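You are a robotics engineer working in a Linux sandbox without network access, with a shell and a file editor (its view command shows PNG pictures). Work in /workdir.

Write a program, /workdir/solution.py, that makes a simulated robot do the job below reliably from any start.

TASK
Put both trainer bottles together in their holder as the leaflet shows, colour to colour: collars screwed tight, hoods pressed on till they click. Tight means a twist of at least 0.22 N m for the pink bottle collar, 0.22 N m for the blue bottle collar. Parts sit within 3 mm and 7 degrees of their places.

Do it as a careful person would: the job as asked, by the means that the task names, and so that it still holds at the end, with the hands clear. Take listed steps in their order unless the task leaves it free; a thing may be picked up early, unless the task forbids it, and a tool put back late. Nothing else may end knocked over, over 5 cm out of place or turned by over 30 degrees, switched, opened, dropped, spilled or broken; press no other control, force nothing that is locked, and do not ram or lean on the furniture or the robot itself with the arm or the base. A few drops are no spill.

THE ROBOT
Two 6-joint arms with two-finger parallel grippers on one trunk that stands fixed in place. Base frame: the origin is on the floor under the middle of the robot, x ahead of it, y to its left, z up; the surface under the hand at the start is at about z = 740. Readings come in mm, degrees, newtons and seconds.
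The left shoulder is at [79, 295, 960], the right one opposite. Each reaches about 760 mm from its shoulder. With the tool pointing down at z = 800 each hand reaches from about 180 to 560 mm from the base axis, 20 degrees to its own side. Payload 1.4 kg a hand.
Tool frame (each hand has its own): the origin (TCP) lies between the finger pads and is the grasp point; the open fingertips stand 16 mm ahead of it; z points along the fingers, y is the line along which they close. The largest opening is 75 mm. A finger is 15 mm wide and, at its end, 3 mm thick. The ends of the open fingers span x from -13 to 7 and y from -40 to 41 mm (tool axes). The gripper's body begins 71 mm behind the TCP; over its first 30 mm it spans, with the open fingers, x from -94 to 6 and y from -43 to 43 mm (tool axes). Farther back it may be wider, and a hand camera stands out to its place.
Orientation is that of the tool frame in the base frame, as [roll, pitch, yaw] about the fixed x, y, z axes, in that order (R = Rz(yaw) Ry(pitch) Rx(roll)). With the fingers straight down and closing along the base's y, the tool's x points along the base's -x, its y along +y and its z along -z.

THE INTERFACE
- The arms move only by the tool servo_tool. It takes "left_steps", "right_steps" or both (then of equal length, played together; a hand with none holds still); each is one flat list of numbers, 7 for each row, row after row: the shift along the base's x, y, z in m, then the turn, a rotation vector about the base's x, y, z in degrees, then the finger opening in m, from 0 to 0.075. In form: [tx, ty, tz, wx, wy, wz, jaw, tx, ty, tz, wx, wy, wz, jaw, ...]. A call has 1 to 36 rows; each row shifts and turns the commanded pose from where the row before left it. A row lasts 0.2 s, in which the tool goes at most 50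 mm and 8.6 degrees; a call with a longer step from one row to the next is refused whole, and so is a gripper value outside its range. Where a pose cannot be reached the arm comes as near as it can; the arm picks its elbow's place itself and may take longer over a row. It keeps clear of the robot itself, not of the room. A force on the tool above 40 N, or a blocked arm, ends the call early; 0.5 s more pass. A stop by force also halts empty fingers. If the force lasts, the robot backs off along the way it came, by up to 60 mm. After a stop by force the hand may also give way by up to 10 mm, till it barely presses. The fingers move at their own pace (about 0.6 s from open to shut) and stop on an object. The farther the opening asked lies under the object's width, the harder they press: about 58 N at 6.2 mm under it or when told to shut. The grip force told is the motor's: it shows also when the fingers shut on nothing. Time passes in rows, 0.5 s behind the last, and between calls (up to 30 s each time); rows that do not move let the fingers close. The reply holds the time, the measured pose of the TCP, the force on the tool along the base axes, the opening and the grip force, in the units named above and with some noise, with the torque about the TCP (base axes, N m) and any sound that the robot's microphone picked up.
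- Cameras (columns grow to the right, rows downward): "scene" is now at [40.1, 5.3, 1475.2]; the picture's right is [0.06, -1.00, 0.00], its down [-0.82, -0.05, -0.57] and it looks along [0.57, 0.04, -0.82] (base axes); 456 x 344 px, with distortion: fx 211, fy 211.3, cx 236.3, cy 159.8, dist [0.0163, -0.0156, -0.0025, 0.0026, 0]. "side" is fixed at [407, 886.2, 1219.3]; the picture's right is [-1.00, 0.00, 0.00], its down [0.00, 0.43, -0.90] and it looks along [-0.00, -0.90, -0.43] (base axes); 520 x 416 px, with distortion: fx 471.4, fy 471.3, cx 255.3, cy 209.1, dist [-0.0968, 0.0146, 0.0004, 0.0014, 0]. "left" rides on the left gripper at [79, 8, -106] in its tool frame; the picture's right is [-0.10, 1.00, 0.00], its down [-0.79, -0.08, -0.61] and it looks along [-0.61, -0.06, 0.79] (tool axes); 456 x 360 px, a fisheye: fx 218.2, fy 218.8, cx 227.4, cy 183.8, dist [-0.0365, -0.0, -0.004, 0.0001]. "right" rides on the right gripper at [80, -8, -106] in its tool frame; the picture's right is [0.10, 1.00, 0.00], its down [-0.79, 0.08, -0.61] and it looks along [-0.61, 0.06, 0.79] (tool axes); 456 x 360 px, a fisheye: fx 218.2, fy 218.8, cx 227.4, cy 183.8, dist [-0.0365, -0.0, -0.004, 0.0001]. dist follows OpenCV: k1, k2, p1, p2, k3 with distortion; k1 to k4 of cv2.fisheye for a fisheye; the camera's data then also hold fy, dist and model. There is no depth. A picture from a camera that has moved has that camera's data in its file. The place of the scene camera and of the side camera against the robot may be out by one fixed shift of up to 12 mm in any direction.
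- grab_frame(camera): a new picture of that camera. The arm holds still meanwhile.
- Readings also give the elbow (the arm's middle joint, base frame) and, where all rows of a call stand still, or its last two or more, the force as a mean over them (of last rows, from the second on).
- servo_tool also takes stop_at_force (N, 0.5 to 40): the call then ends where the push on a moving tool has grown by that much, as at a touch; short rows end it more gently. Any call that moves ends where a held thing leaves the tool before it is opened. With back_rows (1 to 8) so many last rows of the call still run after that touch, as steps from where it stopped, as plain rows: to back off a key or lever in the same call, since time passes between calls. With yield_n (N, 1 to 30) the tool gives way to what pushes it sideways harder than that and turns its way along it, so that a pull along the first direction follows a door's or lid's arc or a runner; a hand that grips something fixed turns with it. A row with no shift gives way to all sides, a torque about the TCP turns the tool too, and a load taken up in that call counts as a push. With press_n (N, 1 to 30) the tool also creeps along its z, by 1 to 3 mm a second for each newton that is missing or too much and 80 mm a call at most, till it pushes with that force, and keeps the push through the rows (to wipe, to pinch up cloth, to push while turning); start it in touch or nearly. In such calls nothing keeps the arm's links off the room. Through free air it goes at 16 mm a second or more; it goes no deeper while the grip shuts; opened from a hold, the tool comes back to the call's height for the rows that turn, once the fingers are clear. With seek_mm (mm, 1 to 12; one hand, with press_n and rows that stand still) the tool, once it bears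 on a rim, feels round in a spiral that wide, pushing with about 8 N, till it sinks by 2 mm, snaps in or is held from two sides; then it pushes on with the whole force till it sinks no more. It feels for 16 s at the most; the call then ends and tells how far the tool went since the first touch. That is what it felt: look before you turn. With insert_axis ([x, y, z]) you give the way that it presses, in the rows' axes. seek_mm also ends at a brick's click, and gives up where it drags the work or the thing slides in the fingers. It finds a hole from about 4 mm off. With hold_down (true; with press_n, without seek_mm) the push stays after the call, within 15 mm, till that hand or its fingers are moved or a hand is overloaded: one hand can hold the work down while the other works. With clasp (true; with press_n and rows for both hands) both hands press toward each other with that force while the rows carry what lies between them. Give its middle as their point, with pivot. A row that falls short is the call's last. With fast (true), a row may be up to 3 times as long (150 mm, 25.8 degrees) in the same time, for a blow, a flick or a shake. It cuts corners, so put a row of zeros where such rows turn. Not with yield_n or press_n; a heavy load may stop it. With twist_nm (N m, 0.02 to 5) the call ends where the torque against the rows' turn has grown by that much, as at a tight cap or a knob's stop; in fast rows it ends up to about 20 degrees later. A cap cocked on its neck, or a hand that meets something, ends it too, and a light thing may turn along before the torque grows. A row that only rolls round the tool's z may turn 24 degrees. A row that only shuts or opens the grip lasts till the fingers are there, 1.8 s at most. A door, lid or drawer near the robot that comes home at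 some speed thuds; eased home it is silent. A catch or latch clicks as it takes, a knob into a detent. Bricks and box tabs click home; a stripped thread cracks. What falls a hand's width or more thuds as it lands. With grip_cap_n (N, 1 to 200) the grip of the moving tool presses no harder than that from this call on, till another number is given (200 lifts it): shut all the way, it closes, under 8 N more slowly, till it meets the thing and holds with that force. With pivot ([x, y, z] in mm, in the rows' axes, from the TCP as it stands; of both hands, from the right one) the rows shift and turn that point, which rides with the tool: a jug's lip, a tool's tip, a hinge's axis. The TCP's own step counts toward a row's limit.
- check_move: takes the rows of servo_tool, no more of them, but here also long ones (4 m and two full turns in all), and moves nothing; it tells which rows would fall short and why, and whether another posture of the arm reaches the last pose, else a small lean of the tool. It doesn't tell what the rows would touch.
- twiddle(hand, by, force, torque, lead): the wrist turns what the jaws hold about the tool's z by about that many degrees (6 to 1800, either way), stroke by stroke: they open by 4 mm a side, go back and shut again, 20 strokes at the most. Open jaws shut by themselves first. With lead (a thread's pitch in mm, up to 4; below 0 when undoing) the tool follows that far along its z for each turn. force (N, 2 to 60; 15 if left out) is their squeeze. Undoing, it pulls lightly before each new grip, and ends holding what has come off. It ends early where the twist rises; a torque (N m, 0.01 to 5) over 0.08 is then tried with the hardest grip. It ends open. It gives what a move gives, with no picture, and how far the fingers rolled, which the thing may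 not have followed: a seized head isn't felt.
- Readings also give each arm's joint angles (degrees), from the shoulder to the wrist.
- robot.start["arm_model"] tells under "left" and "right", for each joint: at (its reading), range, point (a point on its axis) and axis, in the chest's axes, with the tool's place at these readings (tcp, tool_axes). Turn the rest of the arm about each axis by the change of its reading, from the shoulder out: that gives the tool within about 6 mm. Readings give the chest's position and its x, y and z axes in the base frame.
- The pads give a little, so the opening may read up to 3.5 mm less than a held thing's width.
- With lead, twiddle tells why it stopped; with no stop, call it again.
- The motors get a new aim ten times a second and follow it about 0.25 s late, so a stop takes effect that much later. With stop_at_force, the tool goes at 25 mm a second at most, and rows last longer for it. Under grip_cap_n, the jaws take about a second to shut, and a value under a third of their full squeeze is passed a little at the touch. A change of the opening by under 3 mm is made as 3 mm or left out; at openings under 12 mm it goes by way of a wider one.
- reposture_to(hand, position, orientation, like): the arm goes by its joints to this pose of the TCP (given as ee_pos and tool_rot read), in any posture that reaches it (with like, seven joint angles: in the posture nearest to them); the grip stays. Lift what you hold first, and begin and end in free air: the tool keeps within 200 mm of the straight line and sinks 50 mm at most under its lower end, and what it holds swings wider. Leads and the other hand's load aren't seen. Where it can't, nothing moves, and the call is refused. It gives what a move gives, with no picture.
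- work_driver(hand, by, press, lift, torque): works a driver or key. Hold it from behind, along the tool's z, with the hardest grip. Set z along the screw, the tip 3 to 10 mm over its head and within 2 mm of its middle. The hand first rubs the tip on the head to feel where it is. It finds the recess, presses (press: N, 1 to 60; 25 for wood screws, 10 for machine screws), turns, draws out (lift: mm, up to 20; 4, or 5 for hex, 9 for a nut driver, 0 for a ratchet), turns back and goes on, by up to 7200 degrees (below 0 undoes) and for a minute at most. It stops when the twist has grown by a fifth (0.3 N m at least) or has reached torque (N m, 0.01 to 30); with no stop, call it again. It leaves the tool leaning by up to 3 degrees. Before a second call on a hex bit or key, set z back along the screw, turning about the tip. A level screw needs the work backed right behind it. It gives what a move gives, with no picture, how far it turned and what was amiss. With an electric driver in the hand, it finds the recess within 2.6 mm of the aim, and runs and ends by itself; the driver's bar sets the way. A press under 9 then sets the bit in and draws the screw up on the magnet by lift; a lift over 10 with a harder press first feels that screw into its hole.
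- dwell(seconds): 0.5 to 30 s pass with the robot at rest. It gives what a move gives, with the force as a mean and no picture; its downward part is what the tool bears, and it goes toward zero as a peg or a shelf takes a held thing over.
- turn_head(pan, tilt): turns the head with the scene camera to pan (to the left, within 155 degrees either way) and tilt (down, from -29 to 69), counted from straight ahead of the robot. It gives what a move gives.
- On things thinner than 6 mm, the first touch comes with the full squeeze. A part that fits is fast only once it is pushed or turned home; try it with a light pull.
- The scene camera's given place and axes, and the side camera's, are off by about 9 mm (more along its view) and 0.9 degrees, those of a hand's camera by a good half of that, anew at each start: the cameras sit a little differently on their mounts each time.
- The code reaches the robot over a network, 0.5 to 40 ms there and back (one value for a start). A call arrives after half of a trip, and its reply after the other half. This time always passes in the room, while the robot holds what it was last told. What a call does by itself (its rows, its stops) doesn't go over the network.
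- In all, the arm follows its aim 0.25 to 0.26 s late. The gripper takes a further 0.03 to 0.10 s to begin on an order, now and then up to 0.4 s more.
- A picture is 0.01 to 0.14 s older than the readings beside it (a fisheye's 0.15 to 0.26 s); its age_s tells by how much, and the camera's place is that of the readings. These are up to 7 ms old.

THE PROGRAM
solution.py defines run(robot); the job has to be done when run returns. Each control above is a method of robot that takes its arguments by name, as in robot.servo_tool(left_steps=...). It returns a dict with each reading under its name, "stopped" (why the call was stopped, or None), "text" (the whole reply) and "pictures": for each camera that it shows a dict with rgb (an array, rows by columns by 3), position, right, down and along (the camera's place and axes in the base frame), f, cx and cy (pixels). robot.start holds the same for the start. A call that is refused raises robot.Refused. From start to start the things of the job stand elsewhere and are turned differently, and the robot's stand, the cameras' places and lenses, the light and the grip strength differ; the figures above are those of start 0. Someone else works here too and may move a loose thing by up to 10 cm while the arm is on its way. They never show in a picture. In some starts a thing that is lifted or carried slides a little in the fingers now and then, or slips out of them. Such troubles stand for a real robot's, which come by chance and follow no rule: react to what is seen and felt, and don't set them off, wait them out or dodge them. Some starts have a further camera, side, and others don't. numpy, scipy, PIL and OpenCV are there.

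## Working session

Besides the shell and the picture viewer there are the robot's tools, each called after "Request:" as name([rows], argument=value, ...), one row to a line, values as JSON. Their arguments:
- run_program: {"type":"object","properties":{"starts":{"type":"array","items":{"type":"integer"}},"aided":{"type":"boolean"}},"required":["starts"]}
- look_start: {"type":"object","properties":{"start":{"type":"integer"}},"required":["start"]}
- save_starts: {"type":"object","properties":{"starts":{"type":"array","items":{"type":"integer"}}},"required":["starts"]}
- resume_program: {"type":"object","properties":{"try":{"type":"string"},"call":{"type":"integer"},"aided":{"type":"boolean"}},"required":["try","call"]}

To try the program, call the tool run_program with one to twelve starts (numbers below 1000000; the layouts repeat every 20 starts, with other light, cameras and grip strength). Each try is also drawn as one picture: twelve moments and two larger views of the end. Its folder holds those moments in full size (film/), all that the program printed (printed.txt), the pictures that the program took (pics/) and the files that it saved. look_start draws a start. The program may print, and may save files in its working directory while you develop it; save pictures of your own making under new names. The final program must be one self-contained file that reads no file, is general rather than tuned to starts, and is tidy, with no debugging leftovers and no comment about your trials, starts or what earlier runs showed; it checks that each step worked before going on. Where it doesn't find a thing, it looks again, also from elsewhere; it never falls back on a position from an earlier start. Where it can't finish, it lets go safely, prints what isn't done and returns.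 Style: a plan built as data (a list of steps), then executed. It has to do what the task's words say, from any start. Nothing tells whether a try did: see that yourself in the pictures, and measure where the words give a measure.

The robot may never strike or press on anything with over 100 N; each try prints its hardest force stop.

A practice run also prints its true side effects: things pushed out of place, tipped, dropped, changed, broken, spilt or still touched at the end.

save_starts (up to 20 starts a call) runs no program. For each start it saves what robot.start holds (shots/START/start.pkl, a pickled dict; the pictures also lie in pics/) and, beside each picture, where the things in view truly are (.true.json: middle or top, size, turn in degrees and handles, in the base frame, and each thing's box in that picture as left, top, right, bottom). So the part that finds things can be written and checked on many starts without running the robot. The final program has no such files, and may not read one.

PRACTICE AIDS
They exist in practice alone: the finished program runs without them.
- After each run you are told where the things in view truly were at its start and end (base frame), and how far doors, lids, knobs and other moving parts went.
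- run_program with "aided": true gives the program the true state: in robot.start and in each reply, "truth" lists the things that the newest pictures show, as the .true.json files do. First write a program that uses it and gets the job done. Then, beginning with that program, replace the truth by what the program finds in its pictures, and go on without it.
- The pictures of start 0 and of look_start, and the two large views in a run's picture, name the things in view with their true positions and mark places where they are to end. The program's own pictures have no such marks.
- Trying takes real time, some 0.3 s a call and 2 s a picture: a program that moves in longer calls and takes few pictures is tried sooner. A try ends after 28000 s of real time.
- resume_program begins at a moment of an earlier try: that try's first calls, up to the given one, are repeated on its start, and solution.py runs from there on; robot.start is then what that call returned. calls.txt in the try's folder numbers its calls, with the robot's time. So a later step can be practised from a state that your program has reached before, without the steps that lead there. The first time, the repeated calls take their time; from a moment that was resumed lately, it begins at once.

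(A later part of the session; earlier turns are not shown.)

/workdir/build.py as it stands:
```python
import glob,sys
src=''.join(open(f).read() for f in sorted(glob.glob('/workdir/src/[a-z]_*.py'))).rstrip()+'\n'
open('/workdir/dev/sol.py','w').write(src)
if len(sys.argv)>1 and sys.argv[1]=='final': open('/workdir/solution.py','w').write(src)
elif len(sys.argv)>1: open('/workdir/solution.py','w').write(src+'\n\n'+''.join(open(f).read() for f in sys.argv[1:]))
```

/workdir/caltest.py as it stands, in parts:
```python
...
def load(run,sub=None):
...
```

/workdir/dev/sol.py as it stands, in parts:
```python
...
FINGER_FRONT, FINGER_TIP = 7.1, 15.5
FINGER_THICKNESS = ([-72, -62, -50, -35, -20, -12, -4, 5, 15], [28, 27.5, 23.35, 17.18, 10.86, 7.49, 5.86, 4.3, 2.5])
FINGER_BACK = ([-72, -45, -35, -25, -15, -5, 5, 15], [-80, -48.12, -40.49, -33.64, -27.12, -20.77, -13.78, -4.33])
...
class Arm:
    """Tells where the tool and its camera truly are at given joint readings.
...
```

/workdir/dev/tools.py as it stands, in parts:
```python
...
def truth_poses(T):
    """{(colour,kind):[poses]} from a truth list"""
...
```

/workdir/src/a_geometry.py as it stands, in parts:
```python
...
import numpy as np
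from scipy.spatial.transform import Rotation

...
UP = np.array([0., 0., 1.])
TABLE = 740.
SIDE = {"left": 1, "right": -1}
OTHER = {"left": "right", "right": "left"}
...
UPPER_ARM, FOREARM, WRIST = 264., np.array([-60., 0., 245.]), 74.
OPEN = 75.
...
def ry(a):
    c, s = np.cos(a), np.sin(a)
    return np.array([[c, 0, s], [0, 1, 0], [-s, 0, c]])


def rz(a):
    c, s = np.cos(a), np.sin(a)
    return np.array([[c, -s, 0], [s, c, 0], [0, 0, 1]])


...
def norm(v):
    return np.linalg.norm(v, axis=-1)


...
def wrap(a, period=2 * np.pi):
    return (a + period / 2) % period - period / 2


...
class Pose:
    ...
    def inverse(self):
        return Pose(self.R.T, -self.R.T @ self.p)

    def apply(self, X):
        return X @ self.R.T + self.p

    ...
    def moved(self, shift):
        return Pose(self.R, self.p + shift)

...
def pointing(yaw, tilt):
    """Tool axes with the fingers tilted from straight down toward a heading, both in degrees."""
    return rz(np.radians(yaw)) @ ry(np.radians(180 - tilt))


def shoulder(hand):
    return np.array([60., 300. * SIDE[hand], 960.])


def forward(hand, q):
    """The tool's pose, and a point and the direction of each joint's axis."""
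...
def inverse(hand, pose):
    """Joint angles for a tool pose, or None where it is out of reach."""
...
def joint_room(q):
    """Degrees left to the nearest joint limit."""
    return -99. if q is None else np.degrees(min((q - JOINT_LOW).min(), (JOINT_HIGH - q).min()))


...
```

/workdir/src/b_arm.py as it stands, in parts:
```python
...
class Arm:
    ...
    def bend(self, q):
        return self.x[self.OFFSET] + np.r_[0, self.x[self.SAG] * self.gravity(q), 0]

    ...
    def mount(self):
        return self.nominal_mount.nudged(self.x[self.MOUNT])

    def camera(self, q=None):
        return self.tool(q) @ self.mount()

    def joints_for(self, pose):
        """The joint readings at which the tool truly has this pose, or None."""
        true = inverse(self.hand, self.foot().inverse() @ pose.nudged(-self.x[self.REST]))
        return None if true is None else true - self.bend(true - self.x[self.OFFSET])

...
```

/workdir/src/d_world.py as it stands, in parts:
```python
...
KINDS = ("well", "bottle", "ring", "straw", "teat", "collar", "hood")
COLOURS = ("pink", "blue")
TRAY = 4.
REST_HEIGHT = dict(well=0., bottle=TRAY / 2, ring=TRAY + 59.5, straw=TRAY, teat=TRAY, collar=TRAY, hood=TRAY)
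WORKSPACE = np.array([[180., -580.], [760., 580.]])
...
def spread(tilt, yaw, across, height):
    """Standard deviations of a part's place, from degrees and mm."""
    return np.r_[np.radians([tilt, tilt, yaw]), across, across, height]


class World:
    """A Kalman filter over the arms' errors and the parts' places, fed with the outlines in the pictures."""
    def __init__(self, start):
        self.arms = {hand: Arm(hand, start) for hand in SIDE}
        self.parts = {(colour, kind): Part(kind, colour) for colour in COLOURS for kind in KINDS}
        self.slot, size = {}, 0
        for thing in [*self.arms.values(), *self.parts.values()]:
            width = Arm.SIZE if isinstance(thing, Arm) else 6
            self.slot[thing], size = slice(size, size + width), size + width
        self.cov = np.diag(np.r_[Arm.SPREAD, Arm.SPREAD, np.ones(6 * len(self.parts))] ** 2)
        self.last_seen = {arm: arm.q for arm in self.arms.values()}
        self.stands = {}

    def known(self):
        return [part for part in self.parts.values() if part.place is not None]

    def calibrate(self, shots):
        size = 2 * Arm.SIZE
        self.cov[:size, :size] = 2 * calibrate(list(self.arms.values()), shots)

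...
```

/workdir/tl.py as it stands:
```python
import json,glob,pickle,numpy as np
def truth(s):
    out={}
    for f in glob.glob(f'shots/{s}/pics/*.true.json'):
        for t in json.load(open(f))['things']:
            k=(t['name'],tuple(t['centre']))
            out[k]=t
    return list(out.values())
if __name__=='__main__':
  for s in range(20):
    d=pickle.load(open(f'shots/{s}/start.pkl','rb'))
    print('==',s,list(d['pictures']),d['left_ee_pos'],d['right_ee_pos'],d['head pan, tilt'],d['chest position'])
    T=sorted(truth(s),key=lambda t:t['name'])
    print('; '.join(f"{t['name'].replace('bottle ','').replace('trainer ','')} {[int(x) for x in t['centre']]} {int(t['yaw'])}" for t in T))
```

View /workdir/v/a.png

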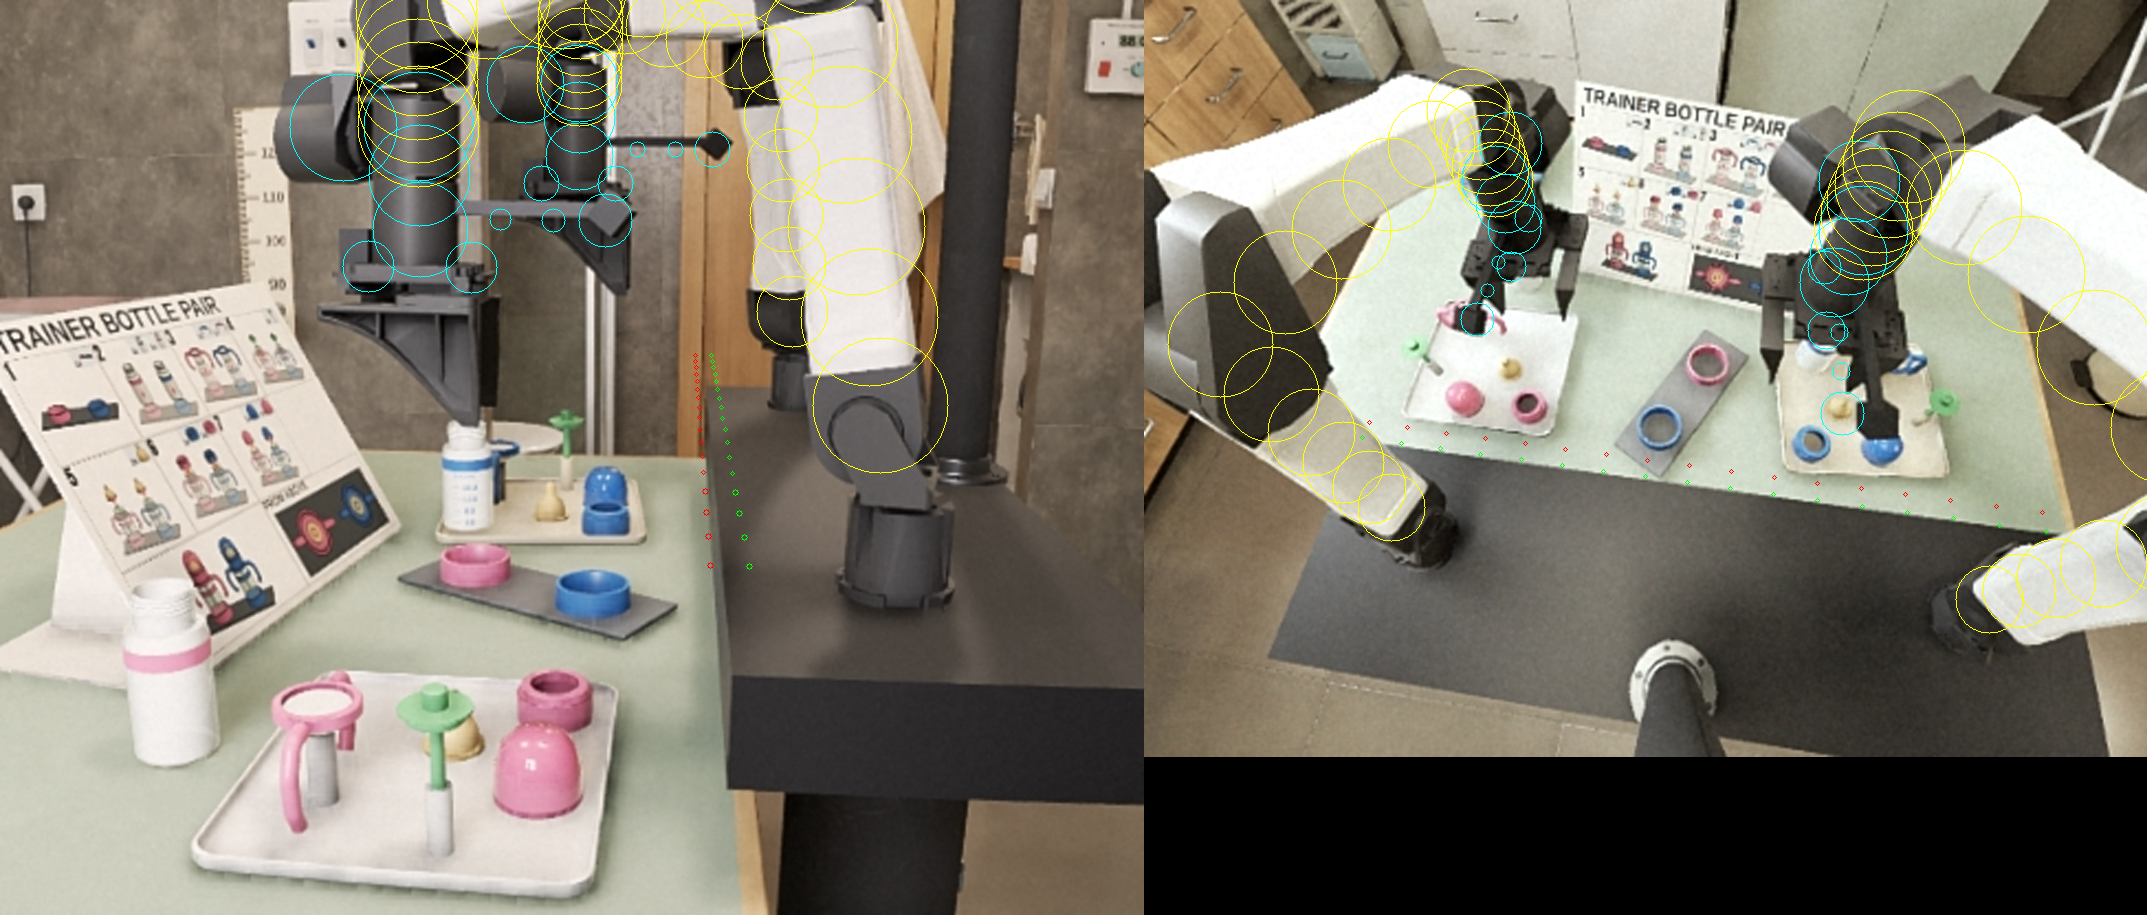

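```bash
cd /workdir/src
cat > e_planner.py <<'E'
# ---------------------------------------------------------------- keeping clear

PLATFORM_EDGE, PLATFORM_TOP = 172., 865.
TRAY_RIM = 12.
CLEAR = 14.
REST_POSTURE = np.array([25., 0., 100., 60., 0., 0.])


@dataclass(frozen=True)
class Handling:
    """How a kind of part is taken and put on; heights in mm."""
    grasp: float      # of the TCP over the part's foot
    width: float      # of the part between the fingers
    force: float      # of the grip, N
    lift: float       # till it is free of what it stood on
    seat: float       # of its foot over the bottle's, when it is home
    mouth: float      # over the seat, where it can first touch


HANDLING = dict(
    bottle=Handling(grasp=84, width=53, force=20, lift=35, seat=0, mouth=22),
    ring=Handling(grasp=12, width=52, force=15, lift=65, seat=94.5, mouth=17.5),
    straw=Handling(grasp=106, width=14.5, force=12, lift=65, seat=26.4, mouth=85.6),
    teat=Handling(grasp=42, width=11, force=7, lift=45, seat=114.4, mouth=10),
    collar=Handling(grasp=21, width=51, force=20, lift=45, seat=101, mouth=53),
    hood=Handling(grasp=21, width=52, force=15, lift=45, seat=119.5, mouth=35),
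)


class Stuck(Exception):
    """A step did not work out."""


def gripper_balls(jaw):
    """Balls (x, y, z, radius) that cover a gripper and its camera, in the tool frame."""
    balls = [(x, y, -78, 19) for x in (-76, -44, -12) for y in (-26, 0, 26)]
    balls += [(-44, 0, -105, 33), (-44, 0, -138, 35), (82, 0, -112, 18), (50, 0, -110, 8), (15, 0, -110, 8)]
    for z, side in itertools.product((14, 7, -2, -12, -24, -36, -49, -62), (1, -1)):
        half, back = np.interp(z, *FINGER_THICKNESS) / 2, np.interp(z, *FINGER_BACK) - 12 * (z < -55)
        for x in np.linspace(FINGER_FRONT - half, back + min(half, 5), int((FINGER_FRONT - back) / 14) + 2):
            balls.append((x, side * (jaw / 2 + half), z, half))
    return np.array(balls)


def part_balls(part):
    """Small balls round a part, in its own frame."""
    shape, angle = part.shape, np.linspace(0, 2 * np.pi, 10, endpoint=False)
    balls = [np.c_[r * np.cos(angle), r * np.sin(angle), z + 0 * angle, 2 + 0 * angle]
             for r, z in shape.corners[cv2.convexHull(shape.corners.astype(np.float32), returnPoints=False)[:, 0]]]
    if shape.handle is not None:
        balls += [[(flip * r, 0, z, 6)] for r, z in shape.handle for flip in (1, -1)]
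    return np.concatenate(balls)


def placed(pose, balls):
    return np.c_[pose.apply(balls[:, :3]), balls[:, 3]]


def link_balls(arm, q):
    _, points, axes = forward(arm.hand, q + arm.bend(q))
    kink = points[2] + rz(q[0]) @ ry(q[1] + q[2]) @ [FOREARM[0], 0, 40]
    line = np.linspace(0, 1, 5)[:, None]
    centres = np.r_[points[1] + line * (points[2] - points[1]), kink + line * (points[3] - kink),
                    [points[4], points[4] - 60 * axes[4]]]
    return np.c_[centres + arm.x[Arm.FOOT], np.r_[[48] * 5, [42] * 5, 40, 42]]


def columns(part):
    """Upright cylinders (x, y, radius, top) that cover a part."""
    pose, shape = part.pose, part.shape
    if pose.lean > 15:
        balls = placed(pose, part_balls(part))
        return [(x, y, 12, z + r) for x, y, z, r in balls]
    found = [(*pose.p[:2], shape.radius, pose.p[2] + dict(straw=88, teat=20).get(part.kind, shape.top)),
             (*pose.p[:2], 8, pose.p[2] + shape.top)]
    if shape.handle is not None:
        found += [(*pose.apply(np.array([flip * r, 0, 0]))[:2], 6, pose.p[2] + z)
                  for r, z in ((32, 7), (41, 6), (50, -4)) for flip in (1, -1)]
    return found


class Space:
    """Measures the room round an arm; without are parts that it may touch, others are the other arm's postures."""

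    def __init__(self, world, hand, jaw, without=(), load=None, others=None):
        self.arm, other = world.arms[hand], world.arms[OTHER[hand]]
        self.body = gripper_balls(jaw)
        held = [(part, part.place) for part in world.known() if part.arm is self.arm]
        self.load = [placed(place, part_balls(part)) for part, place in ([load] if load else held)]
        standing_parts = [p for p in world.known() if not p.arm and p not in without and not (load and p is load[0])]
        self.columns = np.array([c for p in standing_parts for c in columns(p)] + [(0, 0, 0, 0)]
                                + [stand for part, stand in world.stands.items() if part not in without])
        self.back = world.back
        other_body = np.concatenate([gripper_balls(other.jaw)] + [placed(p.place, part_balls(p))
                                                                  for p in world.known() if p.arm is other])
        self.other = np.concatenate([np.r_[placed(other.tool(q), other_body), link_balls(other, q)]
                                     for q in ([other.q] if others is None else others)] + [[[0, 0, 0, 0]]])

    def to_things(self, balls):
        aside = norm(balls[:, None, :2] - self.columns[:, :2]) - self.columns[:, 2]
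        above = balls[:, 2:3] - self.columns[:, 3]
        gaps = np.hypot(np.maximum(aside, 0), np.maximum(above, 0)) + np.minimum(np.maximum(aside, above), 0)
        return (gaps.min(1) - balls[:, 3]).min()

    def clearance(self, q, loaded=True):
        """The least distance of the hand and its load from anything, less a margin for what is known roughly."""
        tool = self.arm.tool(q)
        hand, links = placed(tool, self.body), link_balls(self.arm, q)
        x, _, z, r = np.r_[hand, links[-2:]].T
        gaps = [(z - r - TABLE - TRAY - np.clip(r, 0, TRAY_RIM)).min() + CLEAR / 2,
                (np.maximum(x - PLATFORM_EDGE, z - PLATFORM_TOP) - r).min() - 8,
                (np.maximum(.82 * (self.back - x) + .57 * (z - TABLE), z - 1020) - r).min() + CLEAR]
        hand = np.concatenate([hand] + [placed(tool, balls) for balls in self.load if loaded])
        whole = np.r_[hand, links]
        between = cdist(whole[:, :3], self.other[:, :3]) - whole[:, 3:] - self.other[:, 3]
        return min(*gaps, self.to_things(hand), between.min() - 15)

    def comfort(self, poses, loaded=True):
        """Over 0 where the arm can take all the poses, up to 1 where it has plenty of room in each."""
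        postures = [self.arm.joints_for(pose) for pose in poses]
        room = min(joint_room(q) for q in postures)
        if room < 2:
            return -1.
        return min((room - 2) / 14, (min(self.clearance(q, loaded) for q in postures) - 3) / CLEAR, 1)

    def route(self, goal):
        """Postures on a free way from where the arm is to the goal posture."""
        start = self.arm.q
        need = min(CLEAR, self.clearance(start) - 2, self.clearance(goal) - 2)

        def detours(q):
            tool, outward = self.arm.tool(q), rz(q[0])[:, 0]
            raised = [self.arm.joints_for(tool.moved(up * UP - back * outward))
                      for up, back in ((35, 0), (70, 0), (70, 60), (120, 40), (110, 130))]
            hub = np.r_[q[0], np.radians(REST_POSTURE[1:])]
            return [[]] + [[via] for via in raised + [hub] if joint_room(via) > 2]

        def length(way):
            return sum(abs(b - a).max() + .3 * norm(b - a) for a, b in zip(way, way[1:]))

        checked = {}

        def free(a, b):
            key = a.tobytes() + b.tobytes()
            if key not in checked:
                steps = np.linspace(0, 1, int(np.degrees(abs(b - a) * [1, 1, 1, .6, .5, .3]).max() / 2) + 3)[1:]
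                checked[key] = all(self.clearance(a + t * (b - a)) >= need for t in steps)
            return checked[key]

        ways = [[start, *first, *middle, *last, goal] for first, middle, last
                in itertools.product(detours(start), ([], [rest_posture(self.arm.hand)]), detours(goal))]
        for way in sorted(ways, key=length):
            if all(free(a, b) for a, b in zip(way, way[1:])):
                return way
        raise Stuck(f"no free way for the {self.arm.hand} arm")


def rest_posture(hand):
    return np.radians(REST_POSTURE * [SIDE[hand], 1, 1, 1, 1, 1])


def bearing(hand, point):
    """Degrees from straight ahead to the point, as seen from the arm's shoulder."""
    away = point - shoulder(hand)
    return np.degrees(np.arctan2(away[1], away[0]))


def opening(part):
    return min(OPEN, HANDLING[part.kind].width + 26)


def grasp_pose(kind, foot, yaw, tilt):
    return Pose(pointing(yaw, tilt), foot + UP * HANDLING[kind].grasp)


def plan_transfer(world, hand, part, seat):
    """Chooses the tilt of the hand and its headings where it takes the part and where it puts it, in degrees."""
    how, start = HANDLING[part.kind], part.pose
    stack = [p for p in world.known() if p.colour == part.colour and p.fitted and p.kind != "ring"]
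    taking = Space(world, hand, opening(part), without=[part], others=[])
    putting = Space(world, hand, min(OPEN, how.width + 14), without=[part, *stack], others=[])
    yaws = np.arange(-150, 151, 10.)

    def score(space, foot, heights, yaw, tilt):
        turn = abs(wrap(yaw - bearing(hand, foot), 360))
        comfort = space.comfort([grasp_pose(part.kind, foot + UP * h, yaw, tilt) for h in heights]) if turn < 125 else -1
        return min(comfort, 0) * 10 + np.sqrt(max(comfort, 0)) - (turn / 200) ** 2 if comfort > 0 else -99

    def take(yaw, tilt):
        return score(taking, start.p, (0, 25, how.lift + 10), yaw, tilt)

    def put(yaw, tilt):
        return score(putting, seat.p, (0, how.mouth + 25), yaw, tilt)

    options = []
    for tilt in (0, 10, 20, 30, 38, 46, 54):
        liking = -(abs(tilt - (0 if part.kind == "collar" else 15)) / 60) ** 1.5
        if part.kind == "ring":
            for skewed, a, b in itertools.product(np.arange(-50, 51, 10.), (90, -90), (90, -90)):
                first = wrap(np.degrees(start.yaw) + a + skewed + 90, 360)
                second = wrap(np.degrees(seat.yaw) + b + skewed + 90, 360)
                options.append((take(first, tilt) + put(second, tilt) + liking - (skewed / 100) ** 2, tilt, first, second))
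        else:
            (a, first), (b, second) = (max((f(yaw, tilt), yaw) for yaw in yaws) for f in (take, put))
            options.append((a + b + liking, tilt, first, second))
    best = max(options)
    if best[0] < -50:
        raise Stuck(f"no way to carry the {part}")
    return best[1:]


def plan_view(world, hand, point, across, others, without):
    """A posture from which the hand's camera sees a point from near and low, at right angles to a heading if given."""
    arm, space, options = world.arms[hand], Space(world, hand, OPEN, without=(), others=others), []
    sight, back_to_tool = Space(world, hand, OPEN, without=without, others=[]), arm.mount().p
    for heading, dip, distance, aside in itertools.product(range(-180, 180, 12), (15, 25, 38, 52), (210, 250, 300, 360), (0, -25, 25)):
        square = 1 if across is None else abs(np.sin(np.radians(heading - across)))
        options.append((square * np.cos(np.radians(dip)) * (210 / distance) ** .7 - abs(aside) / 400, heading, dip, distance, aside))
    for _, heading, dip, distance, aside in sorted(options, reverse=True):
        ray, R = rz(np.radians(heading)) @ ry(np.radians(dip))[:, 0], pointing(heading + aside, 56 - dip)
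        q = arm.joints_for(Pose(R, point - distance * ray - R @ back_to_tool))
        if joint_room(q) > 5 and space.clearance(q) > CLEAR + 6:
            line = np.c_[point - np.linspace(45, distance, 12)[:, None] * ray, np.full(12, 12.)]
            if sight.to_things(line) > 0:
                return q
    return None


E
python3 - <<'E'
s=open('a_geometry.py').read()
s=s.replace("from scipy.spatial.transform import Rotation","from scipy.spatial.distance import cdist\nfrom scipy.spatial.transform import Rotation")
open('a_geometry.py','w').write(s)
s=open('d_world.py').read()
s=s.replace("        self.stands = {}\n","        self.stands, self.back = {}, WORKSPACE[1, 0]\n")
s=s.replace('''    def calibrate(self, shots):''','''    def note_fixtures(self):
        """The rings and straws stand on posts that stay behind, and the leaflet leans behind them all."""
        for part in self.known():
            if part.kind in POSTS and not part.arm and not part.fitted and part.pose.lean < 15:
                radius, top = POSTS[part.kind]
                self.stands[part] = (*part.pose.p[:2], radius, TABLE + TRAY + top)
        if self.stands:
            self.back = max(stand[0] for stand in self.stands.values()) + 70

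    def seat(self, part):
        """The pose of a part when it is home."""
        well, bottle = (self.parts[part.colour, kind].pose for kind in ("well", "bottle"))
        along = self.parts["blue", "well"].pose.p - self.parts["pink", "well"].pose.p
        R = rz(np.arctan2(along[1], along[0]))
        if part.kind == "bottle":
            return Pose(R, well.p + UP * PLATE)
        return Pose(R, bottle.apply(UP * NECK) + UP * (HANDLING[part.kind].seat - NECK))

    def calibrate(self, shots):''')
s=s.replace("TRAY = 4.\n","TRAY, PLATE, NECK = 4., 6., 112.\nPOSTS = dict(ring=(25., 60.), straw=(7., 46.))\n")
open('d_world.py','w').write(s)
E
cd ..; python3 build.py
cat > t_plan.py <<'E'
import sys; sys.path.insert(0,'dev')
from tools import *
import tl
def truth_world(s):
    st=pickle.load(open(f'shots/{s}/start.pkl','rb')); tp=truth_poses(tl.truth(s)); w=World(st)
    for k,p in w.parts.items():
        P=tp[k]; P=sorted(P,key=lambda t:-t.p[1]*(1 if k[0]=='pink' else -1))[0]; w.put(p,P,spread(1,1,1,1))
    w.note_fixtures()
    for h in SIDE: w.arms[h].q=rest_posture(h)
    return w
if __name__=='__main__':
  for s in map(int,sys.argv[1:]):
    w=truth_world(s); out=[]; t=time.time()
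    for kind in KINDS[1:]:
      for col,h in (('pink','left'),('blue','right')):
        p=w.parts[col,kind]; seat=w.seat(p); how=HANDLING[kind]; arm=w.arms[h]; o=w.arms[OTHER[h]]
        try:
            tilt,a,b=plan_transfer(w,h,p,seat)
            g=grasp_pose(kind,p.pose.p,a,tilt); q=arm.joints_for(g.moved(UP*how.lift)); n1=len(Space(w,h,opening(p)).route(q)); arm.q=q
            pl=grasp_pose(kind,seat.p,b,tilt); qs=[arm.joints_for(pl.moved(UP*d)) for d in (0,how.mouth+25)]
            stack=[x for x in w.known() if x.colour==col and (x.fitted or x.kind=='well')]
            qo=plan_view(w,OTHER[h],seat.p+UP*(how.mouth if kind!='straw' else 86)*(kind in('bottle','ring','straw')),b,qs,stack)
            txt=''
            if qo is None: txt='NOVIEW'; qo=rest_posture(o.hand)
            else:
                c=o.camera(qo); d=seat.p-c.p; txt=f'{norm(d[:2]):.0f}/{wrap(np.degrees(np.arctan2(d[1],d[0]))-b,360):.0f}'
            n2=len(Space(w,o.hand,75).route(qo)); o.q=qo
            w.put(p,g.inverse()@p.pose,spread(1,1,1,1),arm); n3=len(Space(w,h,how.width).route(qs[1])); arm.q=qs[1]
            out.append(f'{col[0]}{kind[:2]} t{tilt} {a:.0f}>{b:.0f} {txt} {n1}{n2}{n3}')
        except Stuck as e: out.append(f'{col[0]}{kind[:2]} FAIL {e}'); arm.q=rest_posture(h); o.q=rest_posture(o.hand)
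        w.put(p,seat,spread(1,1,1,1)); p.fitted=True
    print(s,f'{time.time()-t:.0f}s',' | '.join(out),flush=True)
E
export OMP_NUM_THREADS=1; python3 t_plan.py 0 1 2 3 4 5 6 7 8 9 > /tmp/a.txt & python3 t_plan.py 10 11 12 13 14 15 16 17 18 19 > /tmp/b.txt; wait; cat /tmp/a.txt /tmp/b.txt
```

```text
0 7s pbo t30 -10>-20 290/92 322 | bbo t20 20>40 290/-88 342 | pri t20 -49>-42 290/90 333 | bri FAIL no free way for the right arm | pst t20 20>-20 290/92 222 | bst t30 0>40 290/-88 222 | pte t20 0>-20 290/92 223 | bte t30 10>40 290/-88 223 | pco t10 0>-30 290/90 233 | bco t30 20>40 290/-88 233 | pho t20 10>-20 290/92 323 | bho t30 0>40 290/-88 333
1 7s pbo t20 0>-30 290/90 322 | bbo t30 20>40 348/-100 342 | pri t20 78>-52 290/88 233 | bri t30 -64>-12 290/-84 323 | pst t10 20>-30 242/78 222 | bst t38 0>40 290/-88 222 | pte t20 0>-30 290/90 223 | bte t30 20>40 272/-88 223 | pco t0 0>-30 290/90 323 | bco t30 30>10 290/-94 233 | pho t10 10>-30 290/90 323 | bho t30 10>40 290/-100 333
2 8s pbo t38 -10>-40 290/88 322 | bbo FAIL no free way for the right arm | pri FAIL no free way for the left arm | bri FAIL no free way for the right arm | pst t46 10>-40 290/88 222 | bst t46 -10>40 290/-88 223 | pte t46 -10>-40 290/88 223 | bte t38 10>40 290/-88 223 | pco t46 -10>-40 290/88 223 | bco t38 20>50 290/-86 223 | pho t46 0>-40 290/88 323 | bho t38 0>40 290/-88 223
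3 7s pbo t20 -10>-40 290/112 322 | bbo t30 20>40 290/-112 442 | pri t20 82>-40 290/88 233 | bri FAIL no free way for the right arm | pst t10 20>-40 242/76 222 | bst t30 -10>40 290/-88 322 | pte t20 0>-40 290/88 223 | bte t30 10>40 290/-100 233 | pco t0 -10>-40 290/88 223 | bco t30 20>30 290/-102 233 | pho t10 10>-40 290/88 323 | bho t30 0>40 290/-112 333
4 8s pbo t10 0>-20 290/116 332 | bbo t20 20>50 290/-122 332 | pri t20 77>-18 290/90 223 | bri t20 -69>22 290/-94 223 | pst t10 30>-60 272/96 222 | bst t20 -10>50 290/-86 322 | pte t20 10>-60 290/96 223 | bte t20 20>50 290/-86 423 | pco t0 -30>-50 272/86 323 | bco t10 50>50 290/-86 423 | pho t10 60>-60 290/96 323 | bho t20 50>50 290/-86 422
5 7s pbo t20 -20>-40 290/88 322 | bbo t20 0>20 290/-104 442 | pri t20 -71>-44 290/92 224 | bri t20 -60>-34 290/-62 223 | pst t30 0>-40 290/88 222 | bst t20 -20>20 290/-92 222 | pte t30 -20>-40 290/88 223 | bte t20 -10>20 272/-92 223 | pco t30 -30>-40 290/88 323 | bco t20 0>-10 290/-86 233 | pho t30 -10>-40 290/88 223 | bho t20 -10>20 290/-104 233
6 7s pbo t20 -20>-30 290/90 322 | bbo t30 30>50 290/-122 323 | pri t20 64>-14 290/86 233 | bri t20 -63>26 290/-86 223 | pst t30 20>-30 290/90 222 | bst t20 0>50 242/-62 222 | pte t20 0>-30 290/90 423 | bte t20 10>50 290/-86 223 | pco t20 -10>-30 290/90 333 | bco t10 20>50 290/-86 223 | pho t20 10>-30 290/90 323 | bho t20 10>50 290/-86 223
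7 8s pbo t20 0>-40 290/100 322 | bbo t10 20>60 284/-84 434 | pri FAIL no free way for the left arm | bri t20 -54>1 290/-97 223 | pst t20 30>-40 290/88 222 | bst t20 -10>60 272/-84 222 | pte t20 0>-40 290/88 422 | bte t20 20>60 272/-84 223 | pco FAIL no free way for the left arm | bco t0 50>130 290/98 223 | pho t20 60>-40 290/88 322 | bho t10 50>60 290/-84 223
8 7s pbo t30 -20>-40 290/88 322 | bbo t20 10>40 290/-100 433 | pri t30 57>-42 290/90 433 | bri t20 -71>-2 290/-94 223 | pst t46 10>-40 290/88 222 | bst t20 -10>40 290/-88 222 | pte t38 -10>-40 290/88 222 | bte t20 0>40 290/-88 223 | pco t38 -20>-40 290/88 223 | bco t10 10>30 290/-90 223 | pho t38 0>-40 290/88 322 | bho t10 0>40 290/-88 223
9 6s pbo t20 0>-30 290/90 322 | bbo t54 20>70 290/-94 342 | pri t20 72>18 290/90 433 | bri t54 -60>68 290/-92 223 | pst t20 20>-30 242/66 222 | bst FAIL no way to carry the blue straw | pte t20 10>-30 290/90 223 | bte t54 20>60 290/-84 223 | pco t10 0>-10 290/94 223 | bco FAIL no way to carry the blue collar | pho t10 20>-30 290/90 223 | bho FAIL no way to carry the blue hood
10 8s pbo t20 -10>-30 290/90 322 | bbo t20 30>40 290/-100 342 | pri t20 83>-94 290/106 333 | bri t20 69>66 290/-90 323 | pst t20 20>-30 242/66 322 | bst t20 0>40 242/-64 322 | pte t20 0>-30 290/90 323 | bte t20 20>40 290/-88 223 | pco t0 -10>-50 242/74 233 | bco t10 30>40 290/-88 323 | pho t10 20>-30 290/90 323 | bho t10 10>40 290/-88 323
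11 9s pbo t20 -20>-60 290/132 323 | bbo t20 10>40 290/-88 332 | pri FAIL no free way for the left arm | bri t20 -80>52 290/-88 224 | pst t30 10>-60 272/96 222 | bst t20 -20>40 290/-88 322 | pte t20 -10>-60 290/96 223 | bte t20 0>40 290/-88 323 | pco t20 -20>-80 272/92 223 | bco FAIL no free way for the right arm | pho t20 0>-60 290/96 223 | bho t20 -20>40 290/-88 422
12 7s pbo t20 0>-30 290/90 322 | bbo t20 30>50 290/-110 223 | pri t20 74>-30 290/90 333 | bri t20 -69>10 290/-94 223 | pst t30 20>-30 290/90 222 | bst t30 0>50 290/-86 222 | pte t20 0>-30 290/90 322 | bte t30 10>50 290/-86 222 | pco t20 0>-30 290/90 323 | bco t30 20>40 290/-88 223 | pho t30 20>-30 290/90 223 | bho t30 10>50 290/-86 223
13 8s pbo t20 -10>-30 290/90 322 | bbo t20 40>60 284/-84 324 | pri FAIL no free way for the left arm | bri t20 89>-11 290/-73 223 | pst t20 40>-30 290/90 222 | bst t20 10>60 272/-84 222 | pte FAIL no free way for the left arm | bte t20 30>60 290/-84 223 | pco FAIL no free way for the left arm | bco t20 60>40 272/-88 223 | pho t10 50>-30 290/90 423 | bho t20 60>60 290/-84 222
14 7s pbo t20 -10>-50 290/134 322 | bbo t20 10>40 290/-88 342 | pri t20 60>-13 290/85 223 | bri t20 -68>37 290/-85 222 | pst t20 10>-50 272/86 222 | bst t30 -30>40 290/-88 322 | pte t20 -20>-50 290/86 223 | bte t20 10>40 290/-88 322 | pco t0 -40>-10 290/94 223 | bco t20 60>40 290/-88 223 | pho t10 -60>-50 290/86 223 | bho t20 -50>40 290/-88 322
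15 7s pbo t20 -10>-40 290/88 332 | bbo t20 10>50 290/-122 422 | pri t20 71>-16 290/88 233 | bri t20 -63>24 290/-84 223 | pst t30 10>-40 290/88 222 | bst t20 -10>50 290/-110 222 | pte t20 -10>-40 290/88 223 | bte t20 10>50 290/-86 223 | pco t20 -20>-40 290/88 333 | bco t0 20>-10 241/-74 223 | pho t20 0>-40 290/88 322 | bho t10 0>50 290/-86 323
16 6s pbo t20 -10>-30 290/90 322 | bbo t38 20>40 290/-88 442 | pri t20 70>-17 290/89 223 | bri t38 -60>33 290/-93 223 | pst t20 20>-30 242/66 222 | bst t46 0>40 290/-88 322 | pte t20 0>-30 290/90 223 | bte t46 10>40 290/-88 233 | pco t10 -10>-30 290/90 223 | bco t46 20>40 290/-88 233 | pho t10 10>-30 290/90 323 | bho t46 10>40 290/-88 333
17 9s pbo t10 -10>-50 284/86 322 | bbo t20 10>40 290/-112 442 | pri t20 74>-61 272/85 233 | bri t20 -60>-11 290/-85 323 | pst t10 20>-50 272/86 222 | bst t20 -20>40 290/-88 422 | pte t20 -10>-50 290/86 223 | bte t20 10>40 272/-88 323 | pco t0 -30>-50 272/86 323 | bco t0 30>-10 290/-86 433 | pho t10 50>-50 290/86 323 | bho t10 -50>40 290/-100 433
18 7s pbo t38 -20>-50 290/86 322 | bbo t30 20>40 290/-88 322 | pri FAIL no free way for the left arm | bri t20 52>57 290/-93 223 | pst t46 0>-50 290/86 222 | bst t30 -20>40 290/-88 223 | pte t46 -10>-50 290/86 223 | bte t20 0>40 290/-88 324 | pco t46 -20>-50 290/86 223 | bco t20 10>40 290/-88 324 | pho t46 0>-50 290/86 323 | bho t20 -10>40 290/-88 224
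19 8s pbo t10 0>-40 284/88 322 | bbo t20 20>50 284/-86 322 | pri t20 85>-65 272/89 333 | bri t20 63>95 272/-107 323 | pst t10 30>-40 272/88 322 | bst t20 0>50 290/-98 322 | pte t20 10>-40 290/88 223 | bte t20 20>50 290/-74 333 | pco t0 -40>-40 272/88 323 | bco t10 50>70 272/-82 323 | pho t10 60>-40 290/88 323 | bho t10 40>50 290/-74 333
```

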